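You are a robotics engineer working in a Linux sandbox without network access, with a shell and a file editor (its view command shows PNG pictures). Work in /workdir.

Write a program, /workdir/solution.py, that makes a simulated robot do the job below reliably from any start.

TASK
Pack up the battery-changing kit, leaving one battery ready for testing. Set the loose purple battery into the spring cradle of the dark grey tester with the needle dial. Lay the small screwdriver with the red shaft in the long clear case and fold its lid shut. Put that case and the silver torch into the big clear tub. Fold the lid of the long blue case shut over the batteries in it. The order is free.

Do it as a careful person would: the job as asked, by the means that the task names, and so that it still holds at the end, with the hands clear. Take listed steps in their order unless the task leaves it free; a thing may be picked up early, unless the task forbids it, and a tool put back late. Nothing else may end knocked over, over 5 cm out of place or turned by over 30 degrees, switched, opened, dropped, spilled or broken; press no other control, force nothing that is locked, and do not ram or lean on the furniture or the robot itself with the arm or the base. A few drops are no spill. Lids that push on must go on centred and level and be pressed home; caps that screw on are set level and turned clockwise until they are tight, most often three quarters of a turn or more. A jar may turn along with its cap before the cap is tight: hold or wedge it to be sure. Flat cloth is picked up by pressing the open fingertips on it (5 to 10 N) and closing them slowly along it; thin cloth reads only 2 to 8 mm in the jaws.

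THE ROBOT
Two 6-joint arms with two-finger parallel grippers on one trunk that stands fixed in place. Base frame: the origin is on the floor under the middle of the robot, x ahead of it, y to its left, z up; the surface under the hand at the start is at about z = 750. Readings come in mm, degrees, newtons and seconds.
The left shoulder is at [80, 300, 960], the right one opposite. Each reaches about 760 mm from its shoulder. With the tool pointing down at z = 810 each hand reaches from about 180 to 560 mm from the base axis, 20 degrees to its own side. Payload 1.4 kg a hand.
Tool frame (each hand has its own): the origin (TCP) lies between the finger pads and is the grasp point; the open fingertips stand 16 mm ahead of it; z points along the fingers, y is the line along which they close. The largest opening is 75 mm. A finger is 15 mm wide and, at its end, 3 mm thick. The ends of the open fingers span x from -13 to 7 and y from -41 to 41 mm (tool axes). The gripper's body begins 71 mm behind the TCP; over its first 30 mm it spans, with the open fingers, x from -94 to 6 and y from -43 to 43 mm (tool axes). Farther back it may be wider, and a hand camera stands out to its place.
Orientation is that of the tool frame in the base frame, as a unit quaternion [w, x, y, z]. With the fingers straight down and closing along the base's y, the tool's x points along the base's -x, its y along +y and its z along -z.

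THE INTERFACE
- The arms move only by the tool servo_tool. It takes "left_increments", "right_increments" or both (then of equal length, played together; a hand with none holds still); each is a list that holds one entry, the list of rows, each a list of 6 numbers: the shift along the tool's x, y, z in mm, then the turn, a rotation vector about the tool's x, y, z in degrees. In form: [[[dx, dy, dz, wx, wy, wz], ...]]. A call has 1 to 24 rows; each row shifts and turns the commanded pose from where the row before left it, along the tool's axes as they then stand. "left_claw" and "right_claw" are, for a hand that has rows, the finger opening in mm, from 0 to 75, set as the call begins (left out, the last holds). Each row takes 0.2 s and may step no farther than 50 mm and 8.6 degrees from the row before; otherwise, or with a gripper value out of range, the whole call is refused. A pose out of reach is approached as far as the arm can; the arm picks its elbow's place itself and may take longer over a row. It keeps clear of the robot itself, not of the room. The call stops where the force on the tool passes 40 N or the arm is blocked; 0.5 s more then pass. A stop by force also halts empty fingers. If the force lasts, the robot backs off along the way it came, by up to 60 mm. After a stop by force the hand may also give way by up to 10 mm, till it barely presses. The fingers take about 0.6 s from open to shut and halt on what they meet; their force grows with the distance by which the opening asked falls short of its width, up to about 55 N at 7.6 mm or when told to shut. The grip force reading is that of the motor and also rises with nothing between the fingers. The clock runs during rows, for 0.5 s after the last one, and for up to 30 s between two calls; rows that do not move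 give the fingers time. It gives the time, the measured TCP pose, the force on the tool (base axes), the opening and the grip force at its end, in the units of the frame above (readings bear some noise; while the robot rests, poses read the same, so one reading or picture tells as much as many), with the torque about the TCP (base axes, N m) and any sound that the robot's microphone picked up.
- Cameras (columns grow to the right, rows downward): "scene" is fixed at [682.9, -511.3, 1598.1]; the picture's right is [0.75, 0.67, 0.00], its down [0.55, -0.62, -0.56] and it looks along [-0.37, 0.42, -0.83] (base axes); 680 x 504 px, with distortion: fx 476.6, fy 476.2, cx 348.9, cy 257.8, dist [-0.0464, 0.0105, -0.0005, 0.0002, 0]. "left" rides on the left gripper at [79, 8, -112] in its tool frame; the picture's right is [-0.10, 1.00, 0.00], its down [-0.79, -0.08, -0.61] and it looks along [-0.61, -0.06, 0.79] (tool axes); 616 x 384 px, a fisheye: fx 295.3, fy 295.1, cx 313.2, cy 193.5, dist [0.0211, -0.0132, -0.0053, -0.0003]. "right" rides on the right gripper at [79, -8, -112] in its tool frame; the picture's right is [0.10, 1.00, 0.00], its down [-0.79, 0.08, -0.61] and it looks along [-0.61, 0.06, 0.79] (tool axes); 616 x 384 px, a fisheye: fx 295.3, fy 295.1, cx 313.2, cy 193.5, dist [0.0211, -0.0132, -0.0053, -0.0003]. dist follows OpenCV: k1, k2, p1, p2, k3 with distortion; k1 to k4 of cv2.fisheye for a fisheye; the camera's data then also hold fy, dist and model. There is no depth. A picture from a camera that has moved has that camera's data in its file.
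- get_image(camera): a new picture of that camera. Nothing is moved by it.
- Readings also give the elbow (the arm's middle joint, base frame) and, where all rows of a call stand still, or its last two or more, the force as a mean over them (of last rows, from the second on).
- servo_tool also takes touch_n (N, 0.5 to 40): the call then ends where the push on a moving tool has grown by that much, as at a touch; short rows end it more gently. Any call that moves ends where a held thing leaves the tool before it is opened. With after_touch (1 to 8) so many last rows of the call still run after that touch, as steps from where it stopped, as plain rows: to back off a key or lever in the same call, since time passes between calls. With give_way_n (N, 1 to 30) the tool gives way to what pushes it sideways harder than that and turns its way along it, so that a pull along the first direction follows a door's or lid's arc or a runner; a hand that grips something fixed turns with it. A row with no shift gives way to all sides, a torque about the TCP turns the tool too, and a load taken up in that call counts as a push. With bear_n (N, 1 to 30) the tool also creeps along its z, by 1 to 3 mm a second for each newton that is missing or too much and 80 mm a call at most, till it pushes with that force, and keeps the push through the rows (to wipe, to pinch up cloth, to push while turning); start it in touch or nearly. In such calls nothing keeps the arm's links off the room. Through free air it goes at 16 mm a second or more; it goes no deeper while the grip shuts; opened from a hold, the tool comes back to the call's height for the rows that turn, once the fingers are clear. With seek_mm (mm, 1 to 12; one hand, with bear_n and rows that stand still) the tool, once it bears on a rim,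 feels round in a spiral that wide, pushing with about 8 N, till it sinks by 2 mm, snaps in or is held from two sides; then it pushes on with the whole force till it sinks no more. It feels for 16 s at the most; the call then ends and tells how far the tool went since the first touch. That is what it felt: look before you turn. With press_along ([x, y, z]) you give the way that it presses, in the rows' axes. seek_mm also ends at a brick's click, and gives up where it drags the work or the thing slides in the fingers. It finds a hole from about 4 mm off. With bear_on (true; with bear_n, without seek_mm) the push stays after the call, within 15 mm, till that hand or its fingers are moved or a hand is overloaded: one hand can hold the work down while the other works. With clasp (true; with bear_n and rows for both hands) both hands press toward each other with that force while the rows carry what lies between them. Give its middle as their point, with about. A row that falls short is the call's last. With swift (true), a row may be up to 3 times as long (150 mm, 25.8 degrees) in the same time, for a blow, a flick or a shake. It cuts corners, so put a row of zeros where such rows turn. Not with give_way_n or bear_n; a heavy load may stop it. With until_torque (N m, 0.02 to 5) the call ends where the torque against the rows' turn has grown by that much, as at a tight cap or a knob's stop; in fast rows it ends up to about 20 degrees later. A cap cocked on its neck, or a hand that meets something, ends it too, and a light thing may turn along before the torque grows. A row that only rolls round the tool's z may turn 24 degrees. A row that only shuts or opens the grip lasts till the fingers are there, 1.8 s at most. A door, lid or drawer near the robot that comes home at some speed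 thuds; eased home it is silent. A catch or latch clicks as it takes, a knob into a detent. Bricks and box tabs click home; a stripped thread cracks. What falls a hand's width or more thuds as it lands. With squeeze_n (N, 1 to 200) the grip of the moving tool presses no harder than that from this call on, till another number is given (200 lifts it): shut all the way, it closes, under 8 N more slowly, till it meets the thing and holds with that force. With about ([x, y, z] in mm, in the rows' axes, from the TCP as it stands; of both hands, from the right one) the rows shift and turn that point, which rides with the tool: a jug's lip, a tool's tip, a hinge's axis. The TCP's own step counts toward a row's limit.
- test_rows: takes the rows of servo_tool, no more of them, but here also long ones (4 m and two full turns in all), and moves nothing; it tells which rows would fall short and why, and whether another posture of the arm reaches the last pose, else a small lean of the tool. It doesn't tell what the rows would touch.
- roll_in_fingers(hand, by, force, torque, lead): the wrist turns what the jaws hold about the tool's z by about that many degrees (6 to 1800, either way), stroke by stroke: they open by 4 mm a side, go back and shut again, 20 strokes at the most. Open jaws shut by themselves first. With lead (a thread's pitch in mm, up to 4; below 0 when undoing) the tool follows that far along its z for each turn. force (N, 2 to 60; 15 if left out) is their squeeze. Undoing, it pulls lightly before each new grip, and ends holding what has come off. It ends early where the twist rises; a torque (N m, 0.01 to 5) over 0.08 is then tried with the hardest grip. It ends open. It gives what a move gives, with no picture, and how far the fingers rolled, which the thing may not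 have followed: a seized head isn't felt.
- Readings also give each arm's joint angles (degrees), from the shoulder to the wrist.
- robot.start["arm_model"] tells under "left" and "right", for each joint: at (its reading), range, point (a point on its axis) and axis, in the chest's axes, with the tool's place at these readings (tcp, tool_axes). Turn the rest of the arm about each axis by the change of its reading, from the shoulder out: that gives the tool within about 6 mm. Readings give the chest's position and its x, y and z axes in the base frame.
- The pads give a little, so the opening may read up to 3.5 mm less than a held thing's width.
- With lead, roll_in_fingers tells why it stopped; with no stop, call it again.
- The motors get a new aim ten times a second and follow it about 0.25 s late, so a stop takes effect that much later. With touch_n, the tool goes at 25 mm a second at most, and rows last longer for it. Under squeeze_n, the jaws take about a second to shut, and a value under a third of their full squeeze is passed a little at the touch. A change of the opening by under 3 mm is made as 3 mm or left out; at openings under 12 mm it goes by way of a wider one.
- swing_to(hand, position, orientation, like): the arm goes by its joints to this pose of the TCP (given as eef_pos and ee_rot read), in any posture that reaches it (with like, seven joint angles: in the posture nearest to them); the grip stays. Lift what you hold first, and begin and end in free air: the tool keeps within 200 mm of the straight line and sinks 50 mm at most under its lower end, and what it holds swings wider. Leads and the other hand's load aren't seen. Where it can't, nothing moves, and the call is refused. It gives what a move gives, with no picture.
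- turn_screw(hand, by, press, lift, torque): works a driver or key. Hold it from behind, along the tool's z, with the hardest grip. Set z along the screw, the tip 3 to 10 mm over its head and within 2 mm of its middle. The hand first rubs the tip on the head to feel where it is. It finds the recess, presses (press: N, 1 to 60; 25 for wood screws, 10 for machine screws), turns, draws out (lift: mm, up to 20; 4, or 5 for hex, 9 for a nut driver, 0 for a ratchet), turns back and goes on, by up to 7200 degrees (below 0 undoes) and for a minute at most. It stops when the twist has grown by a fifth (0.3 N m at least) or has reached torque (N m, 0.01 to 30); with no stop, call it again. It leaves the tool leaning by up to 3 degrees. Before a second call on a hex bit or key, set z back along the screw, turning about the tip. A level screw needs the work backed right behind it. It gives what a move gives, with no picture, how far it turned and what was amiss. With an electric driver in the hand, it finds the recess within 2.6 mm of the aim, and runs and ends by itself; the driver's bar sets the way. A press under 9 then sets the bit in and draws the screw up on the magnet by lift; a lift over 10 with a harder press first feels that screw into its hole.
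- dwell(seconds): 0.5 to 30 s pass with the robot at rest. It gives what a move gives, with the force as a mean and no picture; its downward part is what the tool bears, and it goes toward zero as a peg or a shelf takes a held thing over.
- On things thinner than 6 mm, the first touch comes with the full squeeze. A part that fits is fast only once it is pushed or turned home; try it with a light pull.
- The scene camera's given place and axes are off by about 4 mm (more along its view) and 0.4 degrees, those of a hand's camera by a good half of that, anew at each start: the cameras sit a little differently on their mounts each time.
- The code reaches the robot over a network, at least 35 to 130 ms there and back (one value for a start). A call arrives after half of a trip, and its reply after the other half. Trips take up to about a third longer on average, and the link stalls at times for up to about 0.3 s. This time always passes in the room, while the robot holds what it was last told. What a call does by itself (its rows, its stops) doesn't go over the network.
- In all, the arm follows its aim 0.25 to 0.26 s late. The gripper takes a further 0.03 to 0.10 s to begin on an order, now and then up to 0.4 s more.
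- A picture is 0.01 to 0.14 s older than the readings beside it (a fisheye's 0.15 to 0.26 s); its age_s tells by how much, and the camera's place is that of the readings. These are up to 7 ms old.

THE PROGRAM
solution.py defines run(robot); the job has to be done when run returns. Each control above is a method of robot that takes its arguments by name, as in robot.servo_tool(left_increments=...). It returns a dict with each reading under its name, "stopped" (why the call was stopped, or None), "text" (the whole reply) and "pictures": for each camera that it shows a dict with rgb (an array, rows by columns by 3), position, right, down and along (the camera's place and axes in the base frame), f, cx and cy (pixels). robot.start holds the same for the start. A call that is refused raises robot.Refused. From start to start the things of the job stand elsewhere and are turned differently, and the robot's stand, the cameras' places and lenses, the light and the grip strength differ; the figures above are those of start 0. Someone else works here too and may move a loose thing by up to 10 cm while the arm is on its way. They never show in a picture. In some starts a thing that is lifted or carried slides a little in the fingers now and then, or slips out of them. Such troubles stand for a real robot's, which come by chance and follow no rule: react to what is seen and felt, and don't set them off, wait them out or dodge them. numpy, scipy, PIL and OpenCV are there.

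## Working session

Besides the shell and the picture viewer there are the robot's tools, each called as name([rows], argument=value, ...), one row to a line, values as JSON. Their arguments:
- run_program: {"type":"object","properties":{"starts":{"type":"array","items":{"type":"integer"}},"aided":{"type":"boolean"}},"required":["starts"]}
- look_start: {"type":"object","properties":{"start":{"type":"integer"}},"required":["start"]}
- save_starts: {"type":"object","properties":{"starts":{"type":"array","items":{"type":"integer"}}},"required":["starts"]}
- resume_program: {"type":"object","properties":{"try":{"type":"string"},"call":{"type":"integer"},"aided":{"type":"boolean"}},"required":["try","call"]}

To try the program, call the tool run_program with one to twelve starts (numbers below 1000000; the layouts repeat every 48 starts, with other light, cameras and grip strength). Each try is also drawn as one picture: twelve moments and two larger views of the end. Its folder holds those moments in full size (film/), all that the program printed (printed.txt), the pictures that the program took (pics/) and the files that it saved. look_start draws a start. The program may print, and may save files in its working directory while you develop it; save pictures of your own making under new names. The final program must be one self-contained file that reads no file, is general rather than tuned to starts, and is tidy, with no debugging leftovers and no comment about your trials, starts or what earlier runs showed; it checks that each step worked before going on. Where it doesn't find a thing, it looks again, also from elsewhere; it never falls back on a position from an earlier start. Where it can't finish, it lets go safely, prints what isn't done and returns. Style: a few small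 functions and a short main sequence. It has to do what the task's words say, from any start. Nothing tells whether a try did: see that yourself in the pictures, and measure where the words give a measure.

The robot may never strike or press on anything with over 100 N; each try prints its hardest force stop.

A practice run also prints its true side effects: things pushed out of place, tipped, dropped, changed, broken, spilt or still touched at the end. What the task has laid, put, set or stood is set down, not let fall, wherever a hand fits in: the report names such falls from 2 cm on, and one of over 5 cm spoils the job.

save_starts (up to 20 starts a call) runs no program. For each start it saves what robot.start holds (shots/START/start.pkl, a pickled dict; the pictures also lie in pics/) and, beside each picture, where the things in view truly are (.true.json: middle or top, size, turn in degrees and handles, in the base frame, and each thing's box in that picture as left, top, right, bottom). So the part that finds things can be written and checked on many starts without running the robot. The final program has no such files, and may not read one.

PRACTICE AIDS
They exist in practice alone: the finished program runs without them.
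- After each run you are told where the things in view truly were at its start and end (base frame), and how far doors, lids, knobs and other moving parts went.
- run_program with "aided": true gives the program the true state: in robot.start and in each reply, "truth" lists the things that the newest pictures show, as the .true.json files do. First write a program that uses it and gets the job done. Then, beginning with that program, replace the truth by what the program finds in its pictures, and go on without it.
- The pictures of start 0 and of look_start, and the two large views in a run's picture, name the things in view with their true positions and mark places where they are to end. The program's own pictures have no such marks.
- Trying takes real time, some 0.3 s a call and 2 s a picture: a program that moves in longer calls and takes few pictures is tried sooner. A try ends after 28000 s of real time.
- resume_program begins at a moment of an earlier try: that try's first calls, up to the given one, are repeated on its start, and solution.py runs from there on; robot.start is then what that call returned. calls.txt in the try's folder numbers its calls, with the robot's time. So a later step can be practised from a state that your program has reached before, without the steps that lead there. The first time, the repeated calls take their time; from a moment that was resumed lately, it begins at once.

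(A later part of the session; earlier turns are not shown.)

```bash
cd /workdir; cat src/a_geometry.py src/b_chain.py src/c_views.py src/d_room.py
```

```text
"""Packs up the battery-changing kit and leaves one battery in the tester.

Lengths are in mm, angles in degrees, poses are 4 x 4 matrices in the base frame.
"""
import functools
import itertools
from typing import NamedTuple

import cv2
import numpy as np
from scipy import sparse
from scipy.optimize import least_squares, minimize
from scipy.spatial import cKDTree
from scipy.spatial.transform import Rotation

TABLE = 750.0
X, Y, Z = np.eye(3)
inv, norm = np.linalg.inv, np.linalg.norm


class Trouble(Exception):
    """A step did not work out; the message says how."""


# ---------------------------------------------------------------- geometry

def turn(vector):
    """The pose that turns by a rotation vector."""
    result = np.eye(4)
    result[:3, :3] = cv2.Rodrigues(np.radians(np.asarray(vector, float)))[0]
    return result


def shift(vector):
    result = np.eye(4)
    result[:3, 3] = vector
    return result


def step_pose(step):
    return shift(step[:3]) @ turn(step[3:])


def angles(pose):
    """The rotation vector of a pose."""
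    return np.degrees(Rotation.from_matrix(pose[:3, :3]).as_rotvec())


def difference(pose, other):
    """The shift and the turn, along the base's axes, that lead from other to pose."""
    return np.r_[pose[:3, 3] - other[:3, 3], angles(pose[:3, :3] @ other[:3, :3].T)]


def nudged(pose, change):
    """The pose after a shift and a turn along the base's axes; undoes difference."""
    result = turn(change[3:]) @ pose
    result[:3, 3] = pose[:3, 3] + change[:3]
    return result


def frame(axes, origin):
    u, _, v = np.linalg.svd(np.array(axes, float).T)
    result = shift(origin)
    result[:3, :3] = u @ v
    return result


def apply(pose, points):
    return np.asarray(points) @ pose[:3, :3].T + pose[:3, 3]


def flat_pose(x, y, yaw):
    """The pose of a thing that lies on the table."""
    return shift([x, y, TABLE]) @ turn(yaw * Z)


def heading(vector):
    return np.degrees(np.arctan2(vector[1], vector[0]))


def unit(vectors):
    return vectors / norm(vectors, axis=-1, keepdims=True)


def lattice(xs, ys, zs):
    return np.stack(np.meshgrid(xs, ys, zs, indexing="ij"), -1).reshape(-1, 3).astype(float)


def between(start, end, pace, turn_pace=6.0):
    """Poses on the straight line from start to end, the last one being end."""
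    change = difference(end, start)
    count = int(np.ceil(max(norm(change[:3]) / pace, norm(change[3:]) / turn_pace, 1)))
    return [nudged(start, change * (i + 1) / count) for i in range(count)]


# ---------------------------------------------------------------- the arm's model

WRIST = np.array([-44, 0, -166])


class Chain:
    """One arm's kinematics, as read from the motors and as it truly stands.

    errors holds the joints' zero errors (6), the camera's shift and turn on its mount (6)
    and the shift and lean of the arm's foot (6).
    """
    ERROR_SPREAD = np.array([1, 1, 1, 3, 2, 2, 0.5, 0.5, 0.8, 0.3, 0.3, 0.3, 10, 10, 6, 0.5, 1, 0.1])
    SAG = np.array([0, 0.04, 0.13, 0.55, 0.8, 0])       # degrees for each N m
    MASSES = np.array([0, 1.3, 1.0, 0.35, 0.35, 0.7])   # kg, of the link after each joint
    STIFFNESS = np.array([70, 88, 90, 13, 5, 4])        # N m for each radian that a joint is held off its aim
    PLAY = np.array([0.1, 0.04, 0, 0, 0.05, 0.04])      # degrees that a link trails its motor

    def __init__(self, start, side):
        model = start["arm_model"][side]
        chest = frame(start["chest axes"], start["chest position"])
        self.used = [i for i, axis in enumerate(model["axis"]) if np.any(axis)]
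        self.home = np.array(model["at"])[self.used]
        self.limits = np.array(model["range"])[self.used]
        self.points = apply(chest, np.array(model["point"])[self.used])
        self.axes = np.array(model["axis"])[self.used] @ chest[:3, :3].T
        self.axes /= norm(self.axes, axis=1, keepdims=True)
        self.tool = chest @ frame(model["tool_axes"], model["tcp"])
        self.mount = inv(self.tool) @ camera_pose(start["pictures"][side])
        self.errors, self.likely_errors = np.zeros(18), np.zeros(18)

    def forward(self, joints):
        """The tool's pose and each joint's point and axis."""
        pose, points, axes = np.eye(4), [], []
        for point, axis, angle in zip(self.points, self.axes, joints - self.home):
            points.append(pose[:3, :3] @ point + pose[:3, 3])
            axes.append(pose[:3, :3] @ axis)
            link = turn(axis * angle)
            link[:3, 3] = point - link[:3, :3] @ point
            pose = pose @ link
        return pose @ self.tool, np.array(points), np.array(axes)

    def inverse(self, pose, seed):
        """The joint angles nearest to seed that give the pose, and how far they miss it."""
        joints, weight = np.array(seed, float), np.array([1, 1, 1, 200, 200, 200])
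        for _ in range(30):
            now, points, axes = self.forward(joints)
            turn_left = cv2.Rodrigues(pose[:3, :3] @ now[:3, :3].T)[0].ravel()
            miss = np.r_[pose[:3, 3] - now[:3, 3], turn_left] * weight
            if norm(miss) < 0.02:
                break
            slope = np.vstack([np.cross(axes, now[:3, 3] - points).T, axes.T]) * weight[:, None]
            step = np.degrees(np.linalg.solve(slope.T @ slope + 9 * np.eye(6), slope.T @ miss))
            joints = np.clip(joints + step / max(1, abs(step).max() / 25), *self.limits.T)
        return joints, norm(miss)

    def sag(self, joints):
        """How far each joint gives under the arm's own weight."""
        tool, points, axes = self.forward(joints)
        centres = np.array([points[0], points[1:3].mean(0), points[2:4].mean(0), points[3],
                            points[4], apply(tool, [-43, 0, -90])])
        moments = [self.MASSES[i:] @ (centres[i:] - points[i]) for i in range(6)]
        return self.SAG * np.sum(np.cross(moments, -0.00981 * Z) * axes, 1)

    def strain(self, joints, force):
        """How far beyond these angles the joints have to aim for the tool to push with a force."""
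        tool, points, axes = self.forward(joints)
        return np.degrees(np.sum(np.cross(tool[:3, 3] - points, force / 1000) * axes, 1) / self.STIFFNESS)

    def lean(self, errors):
        return shift(self.points[0]) @ step_pose(errors[12:]) @ shift(-self.points[0])

    def true_pose(self, links, errors):
        """The tool's true pose; links are the motors' angles with sag and play added."""
        return self.lean(errors) @ self.forward(links + errors[:6])[0]

    def true_mount(self, errors):
        return step_pose(errors[6:12]) @ self.mount

    def true_camera(self, links, errors):
        return self.true_pose(links, errors) @ self.true_mount(errors)

    def motors_for(self, pose, seed=None):
        """The motors' angles that truly give the pose, and how far they miss it."""
        if seed is None:
            bearing = heading(apply(pose, WRIST) - self.points[0])
            roll = (heading(-pose[:3, 0]) - bearing + 180) % 360 - 180
            seed = [bearing * self.axes[0, 2], 40, 90, 30, 90, roll * self.axes[5, 2]]
        links, miss = self.inverse(inv(self.lean(self.errors)) @ pose, seed)
        return links - self.errors[:6] - self.sag(links), miss

    def may_reach(self, poses):
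        """A quick test, for an array of poses, of the elbow's stretch and the wrist's roll."""
        wrists = poses[:, :3, :3] @ WRIST + poses[:, :3, 3] - self.points[0]
        outward = unit(wrists * [1, 1, 0])
        across = np.cross(Z, outward)
        last_links = unit(poses[:, :3, 2] - across * np.sum(across * poses[:, :3, 2], 1, keepdims=True))
        stretch = norm(wrists - 74 * last_links - 20 * outward - 41 * Z, axis=1)
        return (stretch < 510) & (np.sum(across * poses[:, :3, 1], 1) > -0.5)

    def reaches(self, pose):
        """The motors' angles for a pose that leaves the elbow bent and no joint at its end, else None."""
        if not self.may_reach(pose[None])[0]:
            return None
        motors, miss = self.motors_for(pose)
        spare = np.minimum(motors - self.limits[:, 0], self.limits[:, 1] - motors)
        return motors if miss < 0.2 and spare.min() > 4 and motors[2] > 42 else None
# ---------------------------------------------------------------- pictures

def camera_pose(picture):
    return frame([picture["right"], picture["down"], picture["along"]], picture["position"])


def sample(image, pixels, border=0):
    """The image's values at an array of pixels of any shape."""
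    flat = pixels.reshape(-1, 2).astype(np.float32)
    padded = np.pad(flat, ((0, -len(flat) % 1024), (0, 0))).reshape(-1, 1024, 2)
    values = cv2.remap(image, padded, None, cv2.INTER_LINEAR, borderValue=(border,) * 4)
    return values.reshape(-1, *image.shape[2:])[:len(flat)].reshape(pixels.shape[:-1] + image.shape[2:])


def blur(image, sigma):
    return cv2.GaussianBlur(image, (0, 0), sigma)


class View:
    """A picture with the best estimate of where it was taken from."""

    def __init__(self, picture, chain=None, links=None, gap=75):
        self.lens, self.rgb, self.chain, self.links = picture, np.asarray(picture["rgb"], np.uint8), chain, links
        self.pose = self.given = camera_pose(picture)
        self.own_error = np.zeros(6)
        self.grain = None
        self.measure_colours()
        self.clear = self.past_hand(gap) if chain else np.ones(self.red.shape, np.uint8)

    def measure_colours(self):
        """Takes colours relative to the table's wood, which cancels the colour cast.

        The tints red, blue and light are log ratios; shadows do not show in the first two.
        """
        logs = np.log(blur(np.float32(self.rgb), 1.0) + 3)
        tints = np.dstack([logs[..., 0] - logs[..., 1], logs[..., 2] - logs[..., 1], logs[..., 1]])
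        wood = np.median(tints[cv2.inRange(tints, (-0.1, -1, 3), (0.4, -0.22, 6)) > 0], 0)
        self.tints = tints - wood
        self.red, self.blue, self.light = np.moveaxis(self.tints, 2, 0)
        self.gain = np.exp(-wood[2] - np.array([wood[0], 0, wood[1]]))

    def channels(self, pixels):
        """The relative red, green and blue at the pixels, then the three tints."""
        return np.concatenate([self.gain * (3.0 + sample(self.rgb, pixels)), sample(self.tints, pixels)], -1)

    def shows(self, pixels):
        return sample(np.float32(self.clear), pixels) > 0.9

    def past_hand(self, gap):
        """Marks the pixels that are hidden neither by the hand nor by the lens's rim."""
        rows, cols = np.indices(self.red.shape)
        clear = (np.hypot(cols - self.lens["cx"], rows - self.lens["cy"]) < 300).astype(np.uint8)
        sections = [lattice([back, front], [gap / 2, gap / 2 + thick], [z]) for z, back, front, thick in FINGER]
        pieces = [np.vstack(pair) * [1, side, 1] for pair in zip(sections, sections[1:]) for side in (-1, 1)]
        for piece in pieces + [lattice([-92, 8], np.linspace(-55, 55, 9), [-58, -85])]:
            pixels = self.project(piece, self.chain.true_mount(self.chain.errors))
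            cv2.fillConvexPoly(clear, cv2.convexHull(np.int32(pixels + 0.5)), 0)
        return cv2.erode(clear, np.ones((5, 5)))

    def hide(self, shape):
        """Leaves out of account what lies behind some balls: rows of x, y, z and radius."""
        radii = 3 + self.lens["f"] * shape[:, 3] / norm(shape[:, :3] - self.pose[:3, 3], axis=1)
        for (col, row), radius in zip(self.project(shape[:, :3]), radii):
            cv2.circle(self.clear, (int(col), int(row)), int(radius), 0, -1)

    def project(self, points, pose=None):
        x, y, z = np.moveaxis(apply(inv(self.pose if pose is None else pose), points), -1, 0)
        k, radius = self.lens["dist"], np.hypot(x, y) + 1e-9
        if self.lens.get("model") == "fisheye":
            angle = np.arctan2(radius, z).clip(0, 1.5)
            scale = angle * np.polyval([k[3], k[2], k[1], k[0], 1], angle ** 2) / radius
            u, v = x * scale, y * scale
        else:
            x, y = x / np.maximum(z, radius / 2), y / np.maximum(z, radius / 2)
            square = x * x + y * y
            scale = np.polyval([k[4], k[1], k[0], 1], square)
            u = x * scale + 2 * k[2] * x * y + k[3] * (square + 2 * x * x)
            v = y * scale + 2 * k[3] * x * y + k[2] * (square + 2 * y * y)
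        return np.stack([self.lens["f"] * u + self.lens["cx"], self.lens["fy"] * v + self.lens["cy"]], -1)


def find_fingertips(chain, views):
    """Takes the camera's shift on its mount from where the dark, open fingertips show."""
    found = []
    for expected in views[0].project(FINGER_MARKS, chain.mount):
        pixels = lattice(np.arange(-22, 22, 0.25), np.arange(-24, 26, 0.25), [0])[:, :2].reshape(176, -1, 2) + expected
        brightest = np.max([view.channels(pixels)[..., 0] for view in views], 0)
        count, labels, stats, _ = cv2.connectedComponentsWithStats(np.uint8(brightest < 0.72))
        finger = pixels[labels == 1 + stats[1:, 4].argmax()] if count > 1 else pixels[0]
        found.append(finger[finger[:, 1] < finger[:, 1].min() + 5].mean(0))
    fit = least_squares(lambda moved: (views[0].project(FINGER_MARKS - moved, chain.mount) - found).ravel(), np.zeros(3))
    if norm(fit.fun) < 3 and norm(fit.x) < 12:
        chain.errors[6:9] = chain.likely_errors[6:9] = fit.x


# ---------------------------------------------------------------- calibration on the table's grain

CELL, PATCH = 1.5, 20       # the table's map has cells of that size, and a patch reaches that many cells round its middle
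MAP_CORNER = np.array([160, -800, TABLE])
MAP_KNOTS = (MAP_CORNER + CELL * lattice(np.arange(1.5, 496, 4), np.arange(1.5, 1068, 4), [0])).reshape(124, -1, 3)


class Grain(NamedTuple):
    """The wood's fine pattern on the table's map, the share of each patch that it covers, and the pose it was laid out from."""
    pattern: np.ndarray
    cover: np.ndarray
    pose: np.ndarray


def map_grain(view):
    """Lays a view's grain out on the table's map, leaving out things and shadows' edges."""
    grey = np.log(view.rgb.mean(2, dtype=np.float32) + 8)
    smooth = blur(grey, 2.0)
    edge = np.hypot(cv2.Sobel(smooth, -1, 1, 0), cv2.Sobel(smooth, -1, 0, 1)) / 8 > 0.025
    wood = (abs(blur(view.red, 1.5)) < 0.16) & (abs(blur(view.blue, 1.5) + 0.18) < 0.3) & (view.light > -1.3)
    wood = cv2.erode((wood & ~edge) * view.clear, np.ones((5, 5)))
    slant = norm((MAP_KNOTS - view.pose[:3, 3])[..., :2], axis=-1) / (view.pose[2, 3] - TABLE)
    pixels, slant = (cv2.resize(np.float32(knots), None, fx=4, fy=4) for knots in (view.project(MAP_KNOTS), slant))
    mask = np.float32((sample(np.float32(wood), pixels) > 0.9) & (slant < 2))
    values = sample(grey, pixels) * mask
    fine, coarse = (blur(values, s / CELL) / (blur(mask, s / CELL) + 1e-4) for s in (1.3, 6))
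    cover = cv2.blur(mask, (2 * PATCH + 1,) * 2)[::PATCH, ::PATCH].copy()
    view.grain = Grain(np.int8(100 * np.tanh((fine - coarse) / 0.025) * mask), cover, view.pose)


def peak_offset(before, peak, after):
    return (after - before) / (2 * (2 * peak - before - after) + 1e-9)


def shared_patches(one, other):
    return np.argwhere((one.cover > 0.65) & (other.cover > 0.5)) * PATCH


def match_grain(one, other, reach):
    """Pairs of rays, each in its camera's axes, that meet the same patch of the table."""
    def cut(grain, middle, half):
        return np.float32(grain.pattern[middle[0] - half:middle[0] + half + 1, middle[1] - half:middle[1] + half + 1])

    cells, pairs = int(reach / CELL), []
    for middle in shared_patches(one, other):
        if np.any(middle < PATCH + cells) or np.any(middle + PATCH + cells >= one.pattern.shape):
            continue
        scores = cv2.matchTemplate(cut(other, middle, PATCH + cells), cut(one, middle, PATCH), cv2.TM_CCORR_NORMED)
        _, best, _, (col, row) = cv2.minMaxLoc(scores)
        if best > 0.35 and 0 < row < 2 * cells and 0 < col < 2 * cells:
            moved = [row - cells + peak_offset(*scores[row - 1:row + 2, col]),
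                     col - cells + peak_offset(*scores[row, col - 1:col + 2])]
            pairs.append([apply(inv(one.pose), MAP_CORNER + CELL * np.r_[middle, 0]),
                          apply(inv(other.pose), MAP_CORNER + CELL * np.r_[middle + moved, 0])])
    return np.reshape(pairs, (-1, 2, 3))


def meet_table(poses, rays):
    """Where rays meet the table, and how that moves with a shift and a turn of their camera."""
    along = np.einsum("nij,nj->ni", poses[:, :3, :3], rays)
    along *= ((TABLE - poses[:, 2, 3]) / along[:, 2])[:, None]
    by_shift = np.concatenate([np.tile(np.eye(2), (len(rays), 1, 1)), -along[:, :2, None] / along[:, 2:, None]], 2)
    by_turn = np.radians(np.cross(along[:, None], by_shift))
    return (poses[:, :3, 3] + along)[:, :2], np.concatenate([by_shift, by_turn], 2)


class Calibration:
    """Finds the arms' errors and the cameras' true poses that make all pictures agree on the table."""
    OWN_SPREAD = {"scene": np.array([5, 5, 5, 0.4, 0.4, 0.4]), "hand": np.array([0.5, 0.5, 0.5, 0.1, 0.1, 0.1])}
    RECENT = 8

    def __init__(self, chains, survey):
        self.chains, self.survey, self.views = chains, survey, list(survey)
        for reach in (54, 24, 9):
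            for view in survey:
                self.place(view)
                map_grain(view)
            self.matches = {(a, b): match_grain(a.grain, b.grain, reach) for a, b in itertools.combinations(survey, 2)}
            self.solve(np.geomspace(reach / 2, max(1, reach / 15), 8))

    def place(self, view):
        base = view.chain.true_camera(view.links, view.chain.errors) if view.chain else view.given
        view.pose = nudged(base, view.own_error)

    def add(self, view):
        self.place(view)
        map_grain(view)
        self.views = self.survey + self.views[len(self.survey):][-self.RECENT:]
        self.matches = {pair: rays for pair, rays in self.matches.items() if set(pair) <= set(self.views)}
        for old in sorted(self.views, key=lambda old: len(shared_patches(view.grain, old.grain)))[-6:]:
            self.matches[view, old] = match_grain(view.grain, old.grain, 9)
        self.views.append(view)
        self.solve([3, 1.5, 1])

    def pose_slopes(self):
        """How each view's pose changes with the unknowns: the arms' errors, then each view's own."""
        count = len(self.views)
        slopes = np.hstack([np.zeros((6 * count, 36)), np.eye(6 * count)])
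        for i, view in enumerate(self.views):
            if view.chain:
                chain, column = view.chain, 18 * self.chains.index(view.chain)
                poses = [chain.true_camera(view.links, chain.errors + e) for e in 0.01 * np.eye(19, 18)]
                slopes[6 * i:6 * i + 6, column:column + 18] = np.transpose(
                    [difference(pose, poses[-1]) / 0.01 for pose in poses[:-1]])
        return slopes

    def solve(self, tolerances):
        rays = np.concatenate(list(self.matches.values()))
        owners = np.concatenate([np.tile([self.views.index(view) for view in pair], (len(matches), 1))
                                 for pair, matches in self.matches.items()])
        columns = np.broadcast_to(6 * owners[:, None, :, None] + np.arange(6), (len(rays), 2, 2, 6)).ravel()
        spreads = np.concatenate([chain.ERROR_SPREAD for chain in self.chains] +
                                 [self.OWN_SPREAD["hand" if view.chain else "scene"] for view in self.views])
        likely = np.concatenate([chain.likely_errors for chain in self.chains] + [np.zeros(6 * len(self.views))])
        slopes = self.pose_slopes()
        for tolerance in tolerances:
            poses = np.array([view.pose for view in self.views])
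            (a, by_a), (b, by_b) = (meet_table(poses[owners[:, k]], rays[:, k]) for k in (0, 1))
            weight = 1 / (1 + np.sum((a - b) ** 2, 1) / tolerance ** 2) / max(tolerance / 2, 1)
            entries = np.stack([by_a, -by_b], 2) * weight[:, None, None, None]
            jacobian = sparse.csr_matrix((entries.ravel(), (np.arange(2 * len(rays)).repeat(12), columns)),
                                         (2 * len(rays), len(slopes)))
            state = np.concatenate([c.errors for c in self.chains] + [v.own_error for v in self.views])
            normal = slopes.T @ (jacobian.T @ jacobian).toarray() @ slopes + np.diag(spreads ** -2.0)
            pull = slopes.T @ (jacobian.T @ ((a - b) * weight[:, None]).ravel()) + (state - likely) / spreads ** 2
            state -= np.linalg.solve(normal, pull)
            for chain, errors in zip(self.chains, state[:36].reshape(2, 18)):
                chain.errors = errors
            for view, error in zip(self.views, state[36:].reshape(-1, 6)):
                view.own_error = error
                self.place(view)
# ---------------------------------------------------------------- shapes and room to move

DOWN = np.diag([-1.0, 1, -1, 1])
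FREE_AIR = TABLE + 140
AMPLE = 16.0
FINGER = np.array([                 # sections along the tool's z: z, x from, x to, thickness
    (16, -5, 5, 3), (0, -21, 6, 5.5), (-20, -41, 7, 11), (-34, -60, 8, 16), (-43, -92, 9, 22), (-62, -92, 10, 22)])
FINGER_MARKS = np.array([[5.3, -39.3, 12.5], [5.3, 39.3, 12.5]])


def block(low, high, spacing=6.0):
    """Points that fill a box."""
    return lattice(*(np.linspace(a, b, int(np.ceil((b - a) / spacing)) + 1) for a, b in zip(low, high)))


def rounded_square(half, z, count=48):
    around = np.linspace(0, 2 * np.pi, count, endpoint=False)
    x, y = np.cos(around), np.sin(around)
    return half * np.c_[x, y, 0 * x] / (x ** 4 + y ** 4)[:, None] ** 0.25 + z * Z


def balls(points, radius=0.0):
    return np.c_[points, np.full(len(points), radius)]


def placed(pose, shape):
    return np.c_[apply(pose, shape[:, :3]), shape[:, 3]]


@functools.lru_cache
def hand_shape(gap):
    """The hand as balls in the tool's frame: rows of x, y, z and radius."""
    pieces = [[[80, 0, -118, 22], [-44, 0, -105, 34], [-82, 0, -88, 22], [-44, 0, -165, 40], [-44, 0, -235, 48]],
              balls(block((0, 0, -118), (60, 0, -118), 15), 10), balls(lattice(range(-86, 1, 12), [-36, 36], [-72]), 9),
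              balls(lattice([-86, -1], [-22, -7, 7, 22], [-72]), 9)]
    for z in (14.5, 8, 0, -10, -21, -34, -52):
        back, front, thickness = (np.interp(-z, -FINGER[:, 0], FINGER[:, i]) for i in (1, 2, 3))
        xs = np.linspace(back + thickness / 3, front - thickness / 3, int((front - back) / (thickness / 2 + 6)) + 2)
        pieces.append(balls(lattice(xs, [(gap + thickness) / 2, -(gap + thickness) / 2], [z]), thickness / 2))
    return np.vstack(pieces)


def lowest(poses, shape):
    return np.min(poses[..., 2, :3] @ shape[:, :3].T - shape[:, 3], -1) + poses[..., 2, 3]


def raised(poses, shape, floor):
    """The poses, lifted as far as it takes to keep the shape above a floor."""
    poses = np.array(poses)
    poses[..., 2, 3] += np.maximum(0, floor - lowest(poses, shape))
    return poses


def leaning(chain, position, yaw, lean):
    """A pose with the fingers down, but leaning away from the arm's foot."""
    return shift(position) @ turn(lean * unit(np.cross(position - chain.points[0], Z))) @ turn(yaw * Z) @ DOWN


class Room:
    """What a hand has to keep clear of: a floor, the beam that bears the arms and the given points."""
    BEAM = np.vstack([block((160, -430, 796), (160, 430, 860)), block((60, -430, 860), (160, 430, 860), 8)])

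    def __init__(self, clouds, floor=TABLE):
        self.tree, self.floor = cKDTree(np.vstack([self.BEAM, *clouds])), floor

    def clearance(self, poses, shape):
        """For each pose, how far the shape stays from everything."""
        poses = np.array(poses)
        points = shape[:, :3] @ poses[:, :3, :3].transpose(0, 2, 1) + poses[:, None, :3, 3]
        free = np.where(shape[:, 2] < -25, points[..., 2] - self.floor, np.inf)
        for part in (shape[:, 3] <= 11, shape[:, 3] > 11):
            nearest = self.tree.query(points[:, part], distance_upper_bound=AMPLE + shape[part, 3].max(initial=0))[0]
            free[:, part] = np.minimum(free[:, part], nearest)
        return np.min(free - shape[:, 3], 1)

    def crowding(self, poses, shape):
        """For each pose, what it costs to come so close to things."""
        clearance = self.clearance(poses, shape)
        return np.where(clearance > 2, 40 / clearance.clip(2, AMPLE) - 40 / AMPLE, np.inf)


BODY = Room([rounded_square(48, z) + [60, y, 0] for y in (-300, 300) for z in range(860, 1020, 8)], floor=0)


def clears_body(chain, stations, shape):
    """Whether the robot, which goes by its motors' angles, will let the hand pass by its own body."""
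    way = np.linspace(stations[:-1], stations[1:], 6).reshape(-1, 6)
    return BODY.clearance([chain.forward(motors)[0] for motors in way], shape).min() > 12


def cheapest(options, rate, budget):
    """The best outcome of rate(option, budget left) over (cost, option) pairs, that cost added; or None."""
    best = None
    for cost, option in sorted(options, key=lambda pair: pair[0]):
        if cost + 0.3 >= budget:
            break
        outcome = rate(option, budget - cost)
        if outcome and outcome.cost + cost < budget:
            budget = outcome.cost + cost
            best = outcome._replace(cost=budget)
    return best


class Route(NamedTuple):
    """A way down from free air: its top, a pose just short of the goal, and the goal."""
    cost: float
    top: np.ndarray = None
    near: np.ndarray = None
    goal: np.ndarray = None


def route_to(chain, goal, shape, room, budget):
    """The roomiest way down to a pose, or None; its last leg runs along the fingers."""
    near = goal @ shift(-32 * Z)
    stations = [chain.reaches(goal), chain.reaches(near)]
    if any(motors is None for motors in stations) or not clears_body(chain, stations, shape):
        return None
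    shape = np.vstack([shape, balls([apply(inv(goal), chain.forward(stations[0])[1][4])], 48)])
    least = room.crowding(between(near, goal, 8), shape).max()
    outward = unit((goal[:3, 3] - chain.points[0]) * [1, 1, 0])

    def rate(bend, budget):
        top = raised(nudged(near, np.r_[-bend[0] * outward, bend[1] * np.cross(outward, Z)]), shape, FREE_AIR)
        cost = room.crowding(between(top, near, 9), shape).max() - least if chain.may_reach(top[None])[0] else np.inf
        motors = chain.reaches(top) if cost < budget else None
        if motors is not None and clears_body(chain, [stations[1], motors], shape[:-1]):
            return Route(max(cost, 0), top, near, goal)

    bends = (0, 0), (30, 0), (0, 12), (30, 12), (70, 0), (70, 12), (0, 24), (-30, 0)
    return cheapest([(least + 0.02 * i, bend) for i, bend in enumerate(bends)], rate, budget)


def best_route(chain, costs, goals, shape, room, budget):
    """The best route to any of an array of goals, each of which has a cost of its own."""
    likely = chain.may_reach(goals) & (costs < budget)
    if not likely.any():
        return None
    options = [(cost + crowding, (goal, crowding)) for cost, goal, crowding
               in zip(costs[likely], goals[likely], room.crowding(goals[likely], shape))]

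    def rate(option, budget):
        route = route_to(chain, option[0], shape, room, budget + option[1])
        return route and route._replace(cost=route.cost - option[1])

    return cheapest(options, rate, budget)
```

```bash
cd /workdir; cat src/e_things.py src/f_finding.py src/g_arm.py
```

```text
# ---------------------------------------------------------------- what the things look like

class Paint(NamedTuple):
    """A colour: its ranges of red, blue and light, and the mix of channels in which its rim shows."""
    low: tuple
    high: tuple
    contrast: tuple


WOOD = Paint((-0.16, -0.4, -1.3), (0.16, 0.12, 0.6), ())
CLEAR = Paint((-0.13, 0.12, -0.6), (0.0, 0.4, 0.7), (-3, -1, 4, 0, 0, 0))
BLUISH = Paint((-0.35, 0.15, -0.7), (-0.08, 0.55, 0.5), (-3, 0, 3, 0, 0, 0))
TEAL = Paint((-0.7, 0.25, -0.8), (-0.22, 0.7, 0.3), (-2, 0, 2, 0, 0, 0))
SILVER = Paint((-0.2, 0.24, -0.8), (-0.04, 0.48, 2), (0, 0, 0, -1.5, 1.5, 0))
PALE = SILVER._replace(contrast=(-1.5, 0, 1.5, 0, 0, 0))
PURPLE = Paint((0.02, 0.45, -1.3), (0.5, 1.2, 0.4), (0, -1.5, 1.5, 0, 0, 0))
WHITE = Paint((-0.25, 0.2, -0.2), (0.05, 0.5, 2), (0.3, 0.4, 0.3, 0, 0, 0))
RED = Paint((0.25, -0.15, -1.6), (2, 0.5, 0.2), (2, -2, 0, 0, 0, 0))
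SLATE = Paint((-0.7, 0.3, -2.2), (-0.1, 1.0, -0.35), (-1, -0.5, 0.5, 0, 0, 0))
YELLOW = Paint((-0.1, -2, -0.8), (0.5, -0.3, 1), (1, 0.5, -1.5, 0, 0, 0))


def rod(*rings):
    """The rings of a round part along x, each given by its x, radius and height."""
    around = np.linspace(0, 2 * np.pi, 24, endpoint=False)
    return np.vstack([np.c_[x + 0 * around, r * np.cos(around), z + r * np.sin(around)] for x, r, z in rings])


def rod_bulk(*rings):
    """Points all over such a round part."""
    xs, radii, heights = np.transpose(rings)
    return rod(*((x, np.interp(x, xs, radii), np.interp(x, xs, heights)) for x in np.arange(xs[0], xs[-1] + 1, 6)))[::2]


def plate(xs, ys, z, corner=0.0):
    """The rim of a level rectangle with round corners."""
    around = np.radians(np.arange(7.5, 360, 15))
    x, y = np.cos(around), np.sin(around)
    return np.c_[np.where(x > 0, xs[1] - corner, xs[0] + corner) + corner * x,
                 np.where(y > 0, ys[1] - corner, ys[0] + corner) + corner * y, z + 0 * x]


class Kind(NamedTuple):
    """A kind of thing: convex parts with their paints, and points that fill it.

    Its frame stands on the table under its middle, with x along its length.
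    """
    parts: list
    bulk: np.ndarray
    symmetry: int = 360     # the turn after which it looks the same
    marks: list = None      # level patches of paint to spot it by, where its parts won't do


def hinge(width, height, angle):
    """The pose of a case's lid, turned open about the upper edge of its +y side."""
    return shift([0, width / 2, height]) @ turn(-angle * X) @ shift([0, -width / 2, -height])


def case_kind(paint, length, width, height, angle):
    xs, ys = np.array([-length, length]) / 2, np.array([-width, width]) / 2
    inset, lid = np.array([3, -3]), hinge(width, height, angle)
    tray = np.vstack([plate(xs + inset, ys + inset, 0, 4), plate(xs, ys, height, 6)])
    cover = apply(lid, np.vstack([plate(xs, ys, height, 6), plate(xs + inset / 2, ys + inset / 2, height + 7, 5)]))
    edge = apply(lid, lattice(xs + 2 * inset, [ys[0], ys[0] + 3], [height, height + 7]))
    parts = [(tray, paint), (cover, paint), (edge, paint)] if angle else [(np.vstack([tray, cover]), paint)]
    walls = block((xs[0], ys[0], 0), (xs[1], ys[1], height))
    walls = walls[(abs(walls[:, 0]) > xs[1] - 1) | (abs(walls[:, 1]) > ys[1] - 1)]
    bulk = np.vstack([walls, apply(lid, block((xs[0], ys[0], height), (xs[1], ys[1], height + 7), 7))])
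    return Kind(parts, bulk, 360 if angle else 180)


BATTERY = Kind([(rod((-25, 7, 7), (9.5, 7, 7)), PURPLE), (rod((9.3, 7, 7), (22.3, 7, 7)), PALE)],
               rod_bulk((-24, 7, 7), (24, 7, 7)))
TESTER = Kind([(np.vstack([plate((-42.2, 36.4), (-13, 89.3), z, 2) for z in (0, 22.4)]), SLATE),
               (plate((-34.8, 29), (43, 81.7), 22.7), WHITE),
               (np.vstack([plate((-9.6, 3.6), (17.4, 30.6), z, 6.6) for z in (23, 27)]), YELLOW)],
              np.vstack([block((-43, 14, 0), (37, 90, 22.5)), block((-43, -14, 0), (-32, 14, 22.5)),
                         block((26, -14, 0), (37, 14, 24)), plate((-9.6, 3.6), (17.4, 30.6), 27, 6.6)]))
SCREWDRIVER = Kind([(rod((-64, 6, 6.5), (12, 6, 6.5)), CLEAR), (rod((13, 2.5, 6.5), (56, 2.3, 6.5)), RED)],
                   rod_bulk((-69, 6.5, 6.5), (12, 6.5, 6.5), (15, 3, 6.5), (69, 3, 6.5)))
TORCH = Kind([(rod((-81, 14, 14), (26, 15, 19.5)), SILVER),
              (rod((26, 15, 19.5), (44, 21, 20.5), (83, 21.7, 22)), SILVER)],
             rod_bulk((-84, 14, 14), (26, 15, 19.5), (44, 21, 21), (84, 22, 22)))
TUB = Kind([(np.vstack([rounded_square(131, 103), rounded_square(131, 111), rounded_square(109.6, 8)]), BLUISH),
            (rounded_square(70.8, 6), BLUISH)],
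           np.vstack([rounded_square(104 + z / 6.5, z, 150) for z in range(8, 117, 6)] +
                     [rounded_square(half, z, 150) for half in (129, 136) for z in (104, 110, 116)]),
           90, [(rounded_square(108, 6), BLUISH), (rounded_square(131, 107), BLUISH)])
CLEAR_SIZE, BLUE_SIZE = (212, 68, 19), (200, 74, 20)
CLEAR_OPEN, CLEAR_SHUT = (case_kind(CLEAR, *CLEAR_SIZE, angle) for angle in (95, 0))
BLUE_OPEN, BLUE_SHUT = (case_kind(TEAL, *BLUE_SIZE, angle) for angle in (90, 0))
# ---------------------------------------------------------------- finding things

FLAT = np.eye(6)[[0, 1, 5]]


class Sighting(NamedTuple):
    """A fitted pose and the share of the visible outline that agrees with it, less if little is visible."""
    pose: np.ndarray
    agreement: float


def outline(view, pose, corners, count=64):
    """Points, in the thing's frame, that go round a convex part as the view sees it."""
    rays = apply(pose, corners) - view.pose[:3, 3]
    along = rays.mean(0) / norm(rays.mean(0))
    across = np.linalg.svd(along[None])[2][1:]
    flat = 1000 * rays @ across.T / (rays @ along)[:, None]
    order = cv2.convexHull(np.float32(flat), returnPoints=False).ravel()
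    order = np.append(order, order[0])
    length = np.r_[0, np.cumsum(norm(np.diff(flat[order], axis=0), axis=1))]
    stations = np.linspace(0, length[-1], count, endpoint=False)
    return np.transpose([np.interp(stations, length, column) for column in corners[order].T])


def edge_offsets(view, pose, part, freedoms, reach):
    """For the visible points of a part's outline: how far out the picture's edge lies (pixels, nan
    where there is none), and how the point moves outward with each freedom of the pose."""
    points = outline(view, pose, part[0])
    pixels, *moved = view.project(np.array([apply(pose @ step_pose(step), points) for step in [np.zeros(6), *freedoms]]))
    normals = (np.roll(pixels, 1, 0) - np.roll(pixels, -1, 0))[:, ::-1] * [1, -1]
    normals *= np.sign(np.sum(normals * (pixels - pixels.mean(0)))) / (norm(normals, axis=1, keepdims=True) + 1e-9)
    steps = np.arange(-reach - 1.5, reach + 1.6, 0.5)
    lines = pixels[:, None] + steps[:, None] * normals[:, None]
    beside = normals[:, None, ::-1] * [1, -1]
    values = view.channels(np.array([lines - beside, lines, lines + beside])).mean(0) @ part[1].contrast
    falls = sum(values[:, i:i - 6] - values[:, 6 - i:len(steps) - i] for i in (0, 1, 2)) / 2.5
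    clear = view.shows(lines)
    falls *= clear[:, :-6] & clear[:, 6:]
    best = 1 + np.argmax((np.minimum(falls, 0.3 + falls / 4) * (1 - (steps[3:-3] / reach) ** 2 / 2))[:, 1:-1], 1)
    before, peak, after = (falls[np.arange(len(best)), best + i] for i in (-1, 0, 1))
    offsets = np.where(peak > 0.12, steps[best + 3] + np.clip(peak_offset(before, peak, after), -1, 1) / 2, np.nan)
    seen = clear[:, abs(steps) < 2.6].all(1)
    return offsets[seen], np.sum((np.array(moved) - pixels) * normals, 2).T[seen]


def fit_outline(kind, pose, views, freedoms=FLAT, reaches=(8, 5, 3, 3)):
    """Moves the pose till the parts' outlines lie on the pictures' edges."""
    for reach in reaches:
        found = [edge_offsets(view, pose, part, freedoms, reach) for view in views for part in kind.parts]
        offsets, slopes = (np.concatenate(column) for column in zip(*found))
        good, change = np.isfinite(offsets), np.zeros(len(freedoms))
        for tolerance in np.geomspace(reach, reach / 4, 5):
            weighted = slopes[good].T / (1 + ((offsets[good] - slopes[good] @ change) / tolerance) ** 2) ** 2
            change = np.linalg.solve(weighted @ slopes[good] + 0.1 * np.eye(len(change)), weighted @ offsets[good])
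        pose = pose @ step_pose(change @ freedoms)
    agreeing = np.sum(abs(offsets - slopes @ change) < 1.5)
    return Sighting(pose, agreeing / max(len(offsets), 0.65 * 64 * len(kind.parts)))


def paint_map(views, paint, cells):
    """For each point, the share of the views in which it shows the paint."""
    hits, looks = 0, 0.3
    for view in views:
        painted = cv2.inRange(view.tints, paint.low, paint.high) / np.float32(255)
        both = sample(np.dstack([painted * view.clear, view.clear]), view.project(cells))
        hits, looks = hits + both[..., 0], looks + both[..., 1]
    return hits / looks


def stencil(corners, yaw, cell):
    """A filter that answers to a part's footprint with nothing of its paint round it."""
    gap = 1 + int(np.ptp(corners[:, 2]) / 6 / cell)
    half = int(norm(corners[:, :2], axis=1).max() / cell) + 2 * gap + 4
    footprint = apply(turn(yaw * Z), corners)[:, 1::-1] / cell + half
    inside = cv2.fillConvexPoly(np.zeros((2 * half + 1,) * 2, np.float32),
                                cv2.convexHull(np.int32(footprint * 16)), 1, shift=4)
    ring = cv2.dilate(inside, np.ones((4 * gap + 5,) * 2)) - cv2.dilate(inside, np.ones((2 * gap + 1,) * 2))
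    return inside / inside.sum() - ring / ring.sum()


def likely_poses(kind, views, area, base, count=4, cell=3.0):
    """The poses at which the parts' paints stand out best."""
    xs, ys = (np.arange(low, high, cell) for low, high in zip(*area))
    yaws = np.arange(0, kind.symmetry, 6)
    scores = np.zeros((len(yaws), len(xs), len(ys)), np.float32)
    for corners, paint in kind.marks or kind.parts:
        shown = paint_map(views, paint, lattice(xs, ys, [base + corners[:, 2].mean()]).reshape(len(xs), -1, 3))
        scores += [cv2.filter2D(shown, -1, stencil(corners, yaw, cell), borderType=cv2.BORDER_REPLICATE) for yaw in yaws]
    span = int(np.ptp(kind.bulk[:, 1]) / 4 / cell) + 2
    for _ in range(count):
        k, i, j = np.unravel_index(scores.argmax(), scores.shape)
        if scores[k, i, j] > 0.15 * len(kind.parts):
            yield shift([xs[i], ys[j], base]) @ turn(yaws[k] * Z)
        scores[np.arange(k - 4, k + 5) % len(yaws), max(i - span, 0):i + span + 1, max(j - span, 0):j + span + 1] = 0


def search(kind, views, area, base, hints=()):
    """The best sighting of a kind of thing that lies at one of the hinted poses or else within the area."""
    best = Sighting(np.eye(4), 0)
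    for pose in itertools.chain(hints, likely_poses(kind, views, area, base)):
        nearest = sorted(views, key=lambda view: (not view.shows(view.project(pose[:3, 3])), norm(view.pose[:3, 3] - pose[:3, 3])))
        sighting = fit_outline(kind, pose, nearest[:4])
        if sighting.agreement > best.agreement + (0.05 if hints else 0):
            best = sighting
        if hints and best.agreement > 0.88:
            break
    if hints:
        turns = round(heading((inv(best.pose) @ hints[0])[:3, 0]) / kind.symmetry)
        best = best._replace(pose=best.pose @ turn(turns * kind.symmetry * Z))
    return best


def work_area(views):
    """The part of the table in which things may lie, from its near edge on."""
    xs = np.arange(150, 400, 3.0)
    wood = paint_map(views, WOOD, lattice(xs, np.arange(-500, 500, 10), [TABLE]).reshape(len(xs), -1, 3)).mean(1)
    edge = xs[np.argmax(wood > 0.5 * wood.max())]
    return (edge, -720), (edge + 600, 620)
# ---------------------------------------------------------------- moving an arm

class Arm:
    """Moves one hand to true poses, making up for the friction in its soft joints."""
    FRICTION = np.array([0.15, 0.62, 0.3, 0.2, 0.3, 0.3])       # degrees that a joint trails its aim

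    def __init__(self, robot, side):
        self.robot, self.side, self.chain = robot, side, Chain(robot.start, side)
        self.note(robot.start)
        self.aim = self.motors
        self.way_out = [shift(40 * Z) @ self.pose]
        self.take(None)

    def take(self, thing, hold=None):
        self.held, self.hold, self.load = thing, hold, thing.as_load(hold) if thing else np.zeros((0, 4))

    def inward(self, pose):
        """The level direction from a pose to the arm's foot."""
        return unit((self.chain.points[0] - pose[:3, 3]) * [1, 1, 0])

    def note(self, reply):
        w, *xyz = reply[f"{self.side}_ee_rot"]
        pose = frame(Rotation.from_quat([*xyz, w]).as_matrix().T, reply[f"{self.side}_eef_pos"])
        self.motors = self.chain.inverse(pose, np.array(reply[f"{self.side}_joint angles"])[self.chain.used])[0]
        self.gap, self.reply = reply[f"{self.side}_finger_gap"], reply

    @property
    def links(self):
        return self.motors + self.chain.sag(self.motors) - self.chain.PLAY * np.tanh((self.aim - self.motors) / 0.1)

    @property
    def pose(self):
        return self.chain.true_pose(self.links, self.chain.errors)

    def body(self):
        """The arm, its hand and its load as balls in the base frame."""
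        joints = self.chain.forward(self.motors)[1]
        links = np.linspace(joints[:-1], joints[1:], 10).reshape(-1, 3)
        return np.vstack([balls(links, 55), placed(self.pose, np.vstack([hand_shape(int(self.gap)), self.load]))])

    def rows(self, start, end):
        step = inv(self.chain.forward(start)[0]) @ self.chain.forward(end)[0]
        if norm(step[:3, 3]) < 49 and norm(angles(step)) < 8.5:
            return [np.r_[step[:3, 3], angles(step)].tolist()]
        return self.rows(start, (start + end) / 2) + self.rows((start + end) / 2, end)

    def send(self, aims, claw=None, **options):
        rows = [row for start, end in zip([self.aim, *aims], aims) for row in self.rows(start, end)]
        if claw is not None:
            options[f"{self.side}_claw"] = float(claw)
        for first in range(0, len(rows), 24):
            self.note(self.robot.servo_tool(**{f"{self.side}_increments": [rows[first:first + 24]]}, **options))
            hitch = self.reply["stopped"] or ("out of reach" in self.reply["text"] and "a pose is out of reach")
            if hitch:
                break
        self.aim = self.motors if hitch else aims[-1]
        self.check_load()
        if hitch:
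            raise Trouble(f"the {self.side} arm stopped: {hitch}")

    def check_load(self):
        if self.held and self.gap < self.held.grasp.width / 2:
            thing = self.held
            thing.lay(self.pose @ self.hold, TABLE)
            thing.known = False
            self.take(None)
            raise Trouble(f"the {thing.name} slipped out of the fingers")

    def drive(self, targets, rest=0, **options):
        """Takes the motors through the targets, aiming ahead of them by their friction."""
        lag, aims = np.clip(self.aim - self.motors, -self.FRICTION - 0.6, self.FRICTION + 0.6), []
        for start, end in zip([self.motors, *targets], targets):
            lag = np.clip(lag + 4 * (end - start), np.minimum(lag, -self.FRICTION), np.maximum(lag, self.FRICTION))
            aims.append(end + lag)
        self.send(aims + aims[-1:] * rest, **options)

    def follow(self, poses, **options):
        targets = [self.motors]
        for pose in poses:
            targets.append(self.chain.motors_for(pose, targets[-1])[0])
        self.drive(targets[1:], **options)

    def slide(self, goal, pace=20, **options):
        """Goes straight to a pose; pace is the length of a row."""
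        self.follow(between(self.pose, goal, pace), **options)

    def settle(self, goal, tolerance=1.5, tries=4):
        """Corrects what is left of the way to a pose."""
        for _ in range(tries):
            miss = difference(goal, self.pose)
            if norm(miss[:3]) < tolerance and norm(miss[3:]) < 1.5:
                break
            self.follow([goal])

    def press(self, pose, force):
        """Goes to a pose and bears straight down there; gives how far above the pose the hand has stayed."""
        motors = self.chain.motors_for(pose, self.motors)[0]
        strain = self.chain.strain(motors, -force * Z)
        end = motors + strain + np.clip(strain, -self.FRICTION, self.FRICTION)
        self.send([self.aim + share * (end - self.aim) for share in (0.35, 0.7, 1, 1, 1)])
        return self.pose[2, 3] - pose[2, 3]

    def relax(self):
        """Stops pushing on whatever the hand touches."""
        self.send([self.motors] * 2)

    def swing(self, end, **options):
        """Goes through free air to the motors' angles, lifting the shoulder on the way if the hand would dip."""
        self.withdraw()
        shape = np.vstack([hand_shape(75), self.load])

        def path(shares, lift):
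            return self.motors + np.outer(shares, end - self.motors) - np.outer(np.sin(np.pi * shares), [0, lift, 0, 0, 0, 0])

        for lift in range(0, 30, 3):
            poses = [self.chain.true_pose(q + self.chain.sag(q), self.chain.errors) for q in path(np.linspace(0, 1, 11), lift)]
            heights = [lowest(pose, shape) for pose in poses]
            if min(heights) > min(FREE_AIR, heights[0], heights[-1]) - 5:
                break
        steps = np.array([difference(*pair) for pair in zip(poses, poses[1:])])
        count = int(10 * max(norm(steps[:, :3], axis=1).max() / 42, norm(steps[:, 3:], axis=1).max() / 8)) + 1
        paces = np.cumsum([0.4] + [1] * count + [0.4])
        self.drive(path(paces / paces[-1], lift), rest=2, **options)
        if abs(end - self.motors).max() > 6:
            raise Trouble(f"the {self.side} arm fell short of a pose")

    def withdraw(self, **options):
        """Goes back up to free air the way it came down."""
        if self.way_out:
            stations = [self.pose] + self.way_out
            self.way_out = stations[-1:]
            self.follow([pose for leg, pace in zip(zip(stations, stations[1:]), (12, 25, 25)) for pose in between(*leg, pace)], **options)
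            self.way_out = []

    def set_jaws(self, opening, **options):
        self.send([self.aim], claw=opening, **options)
```

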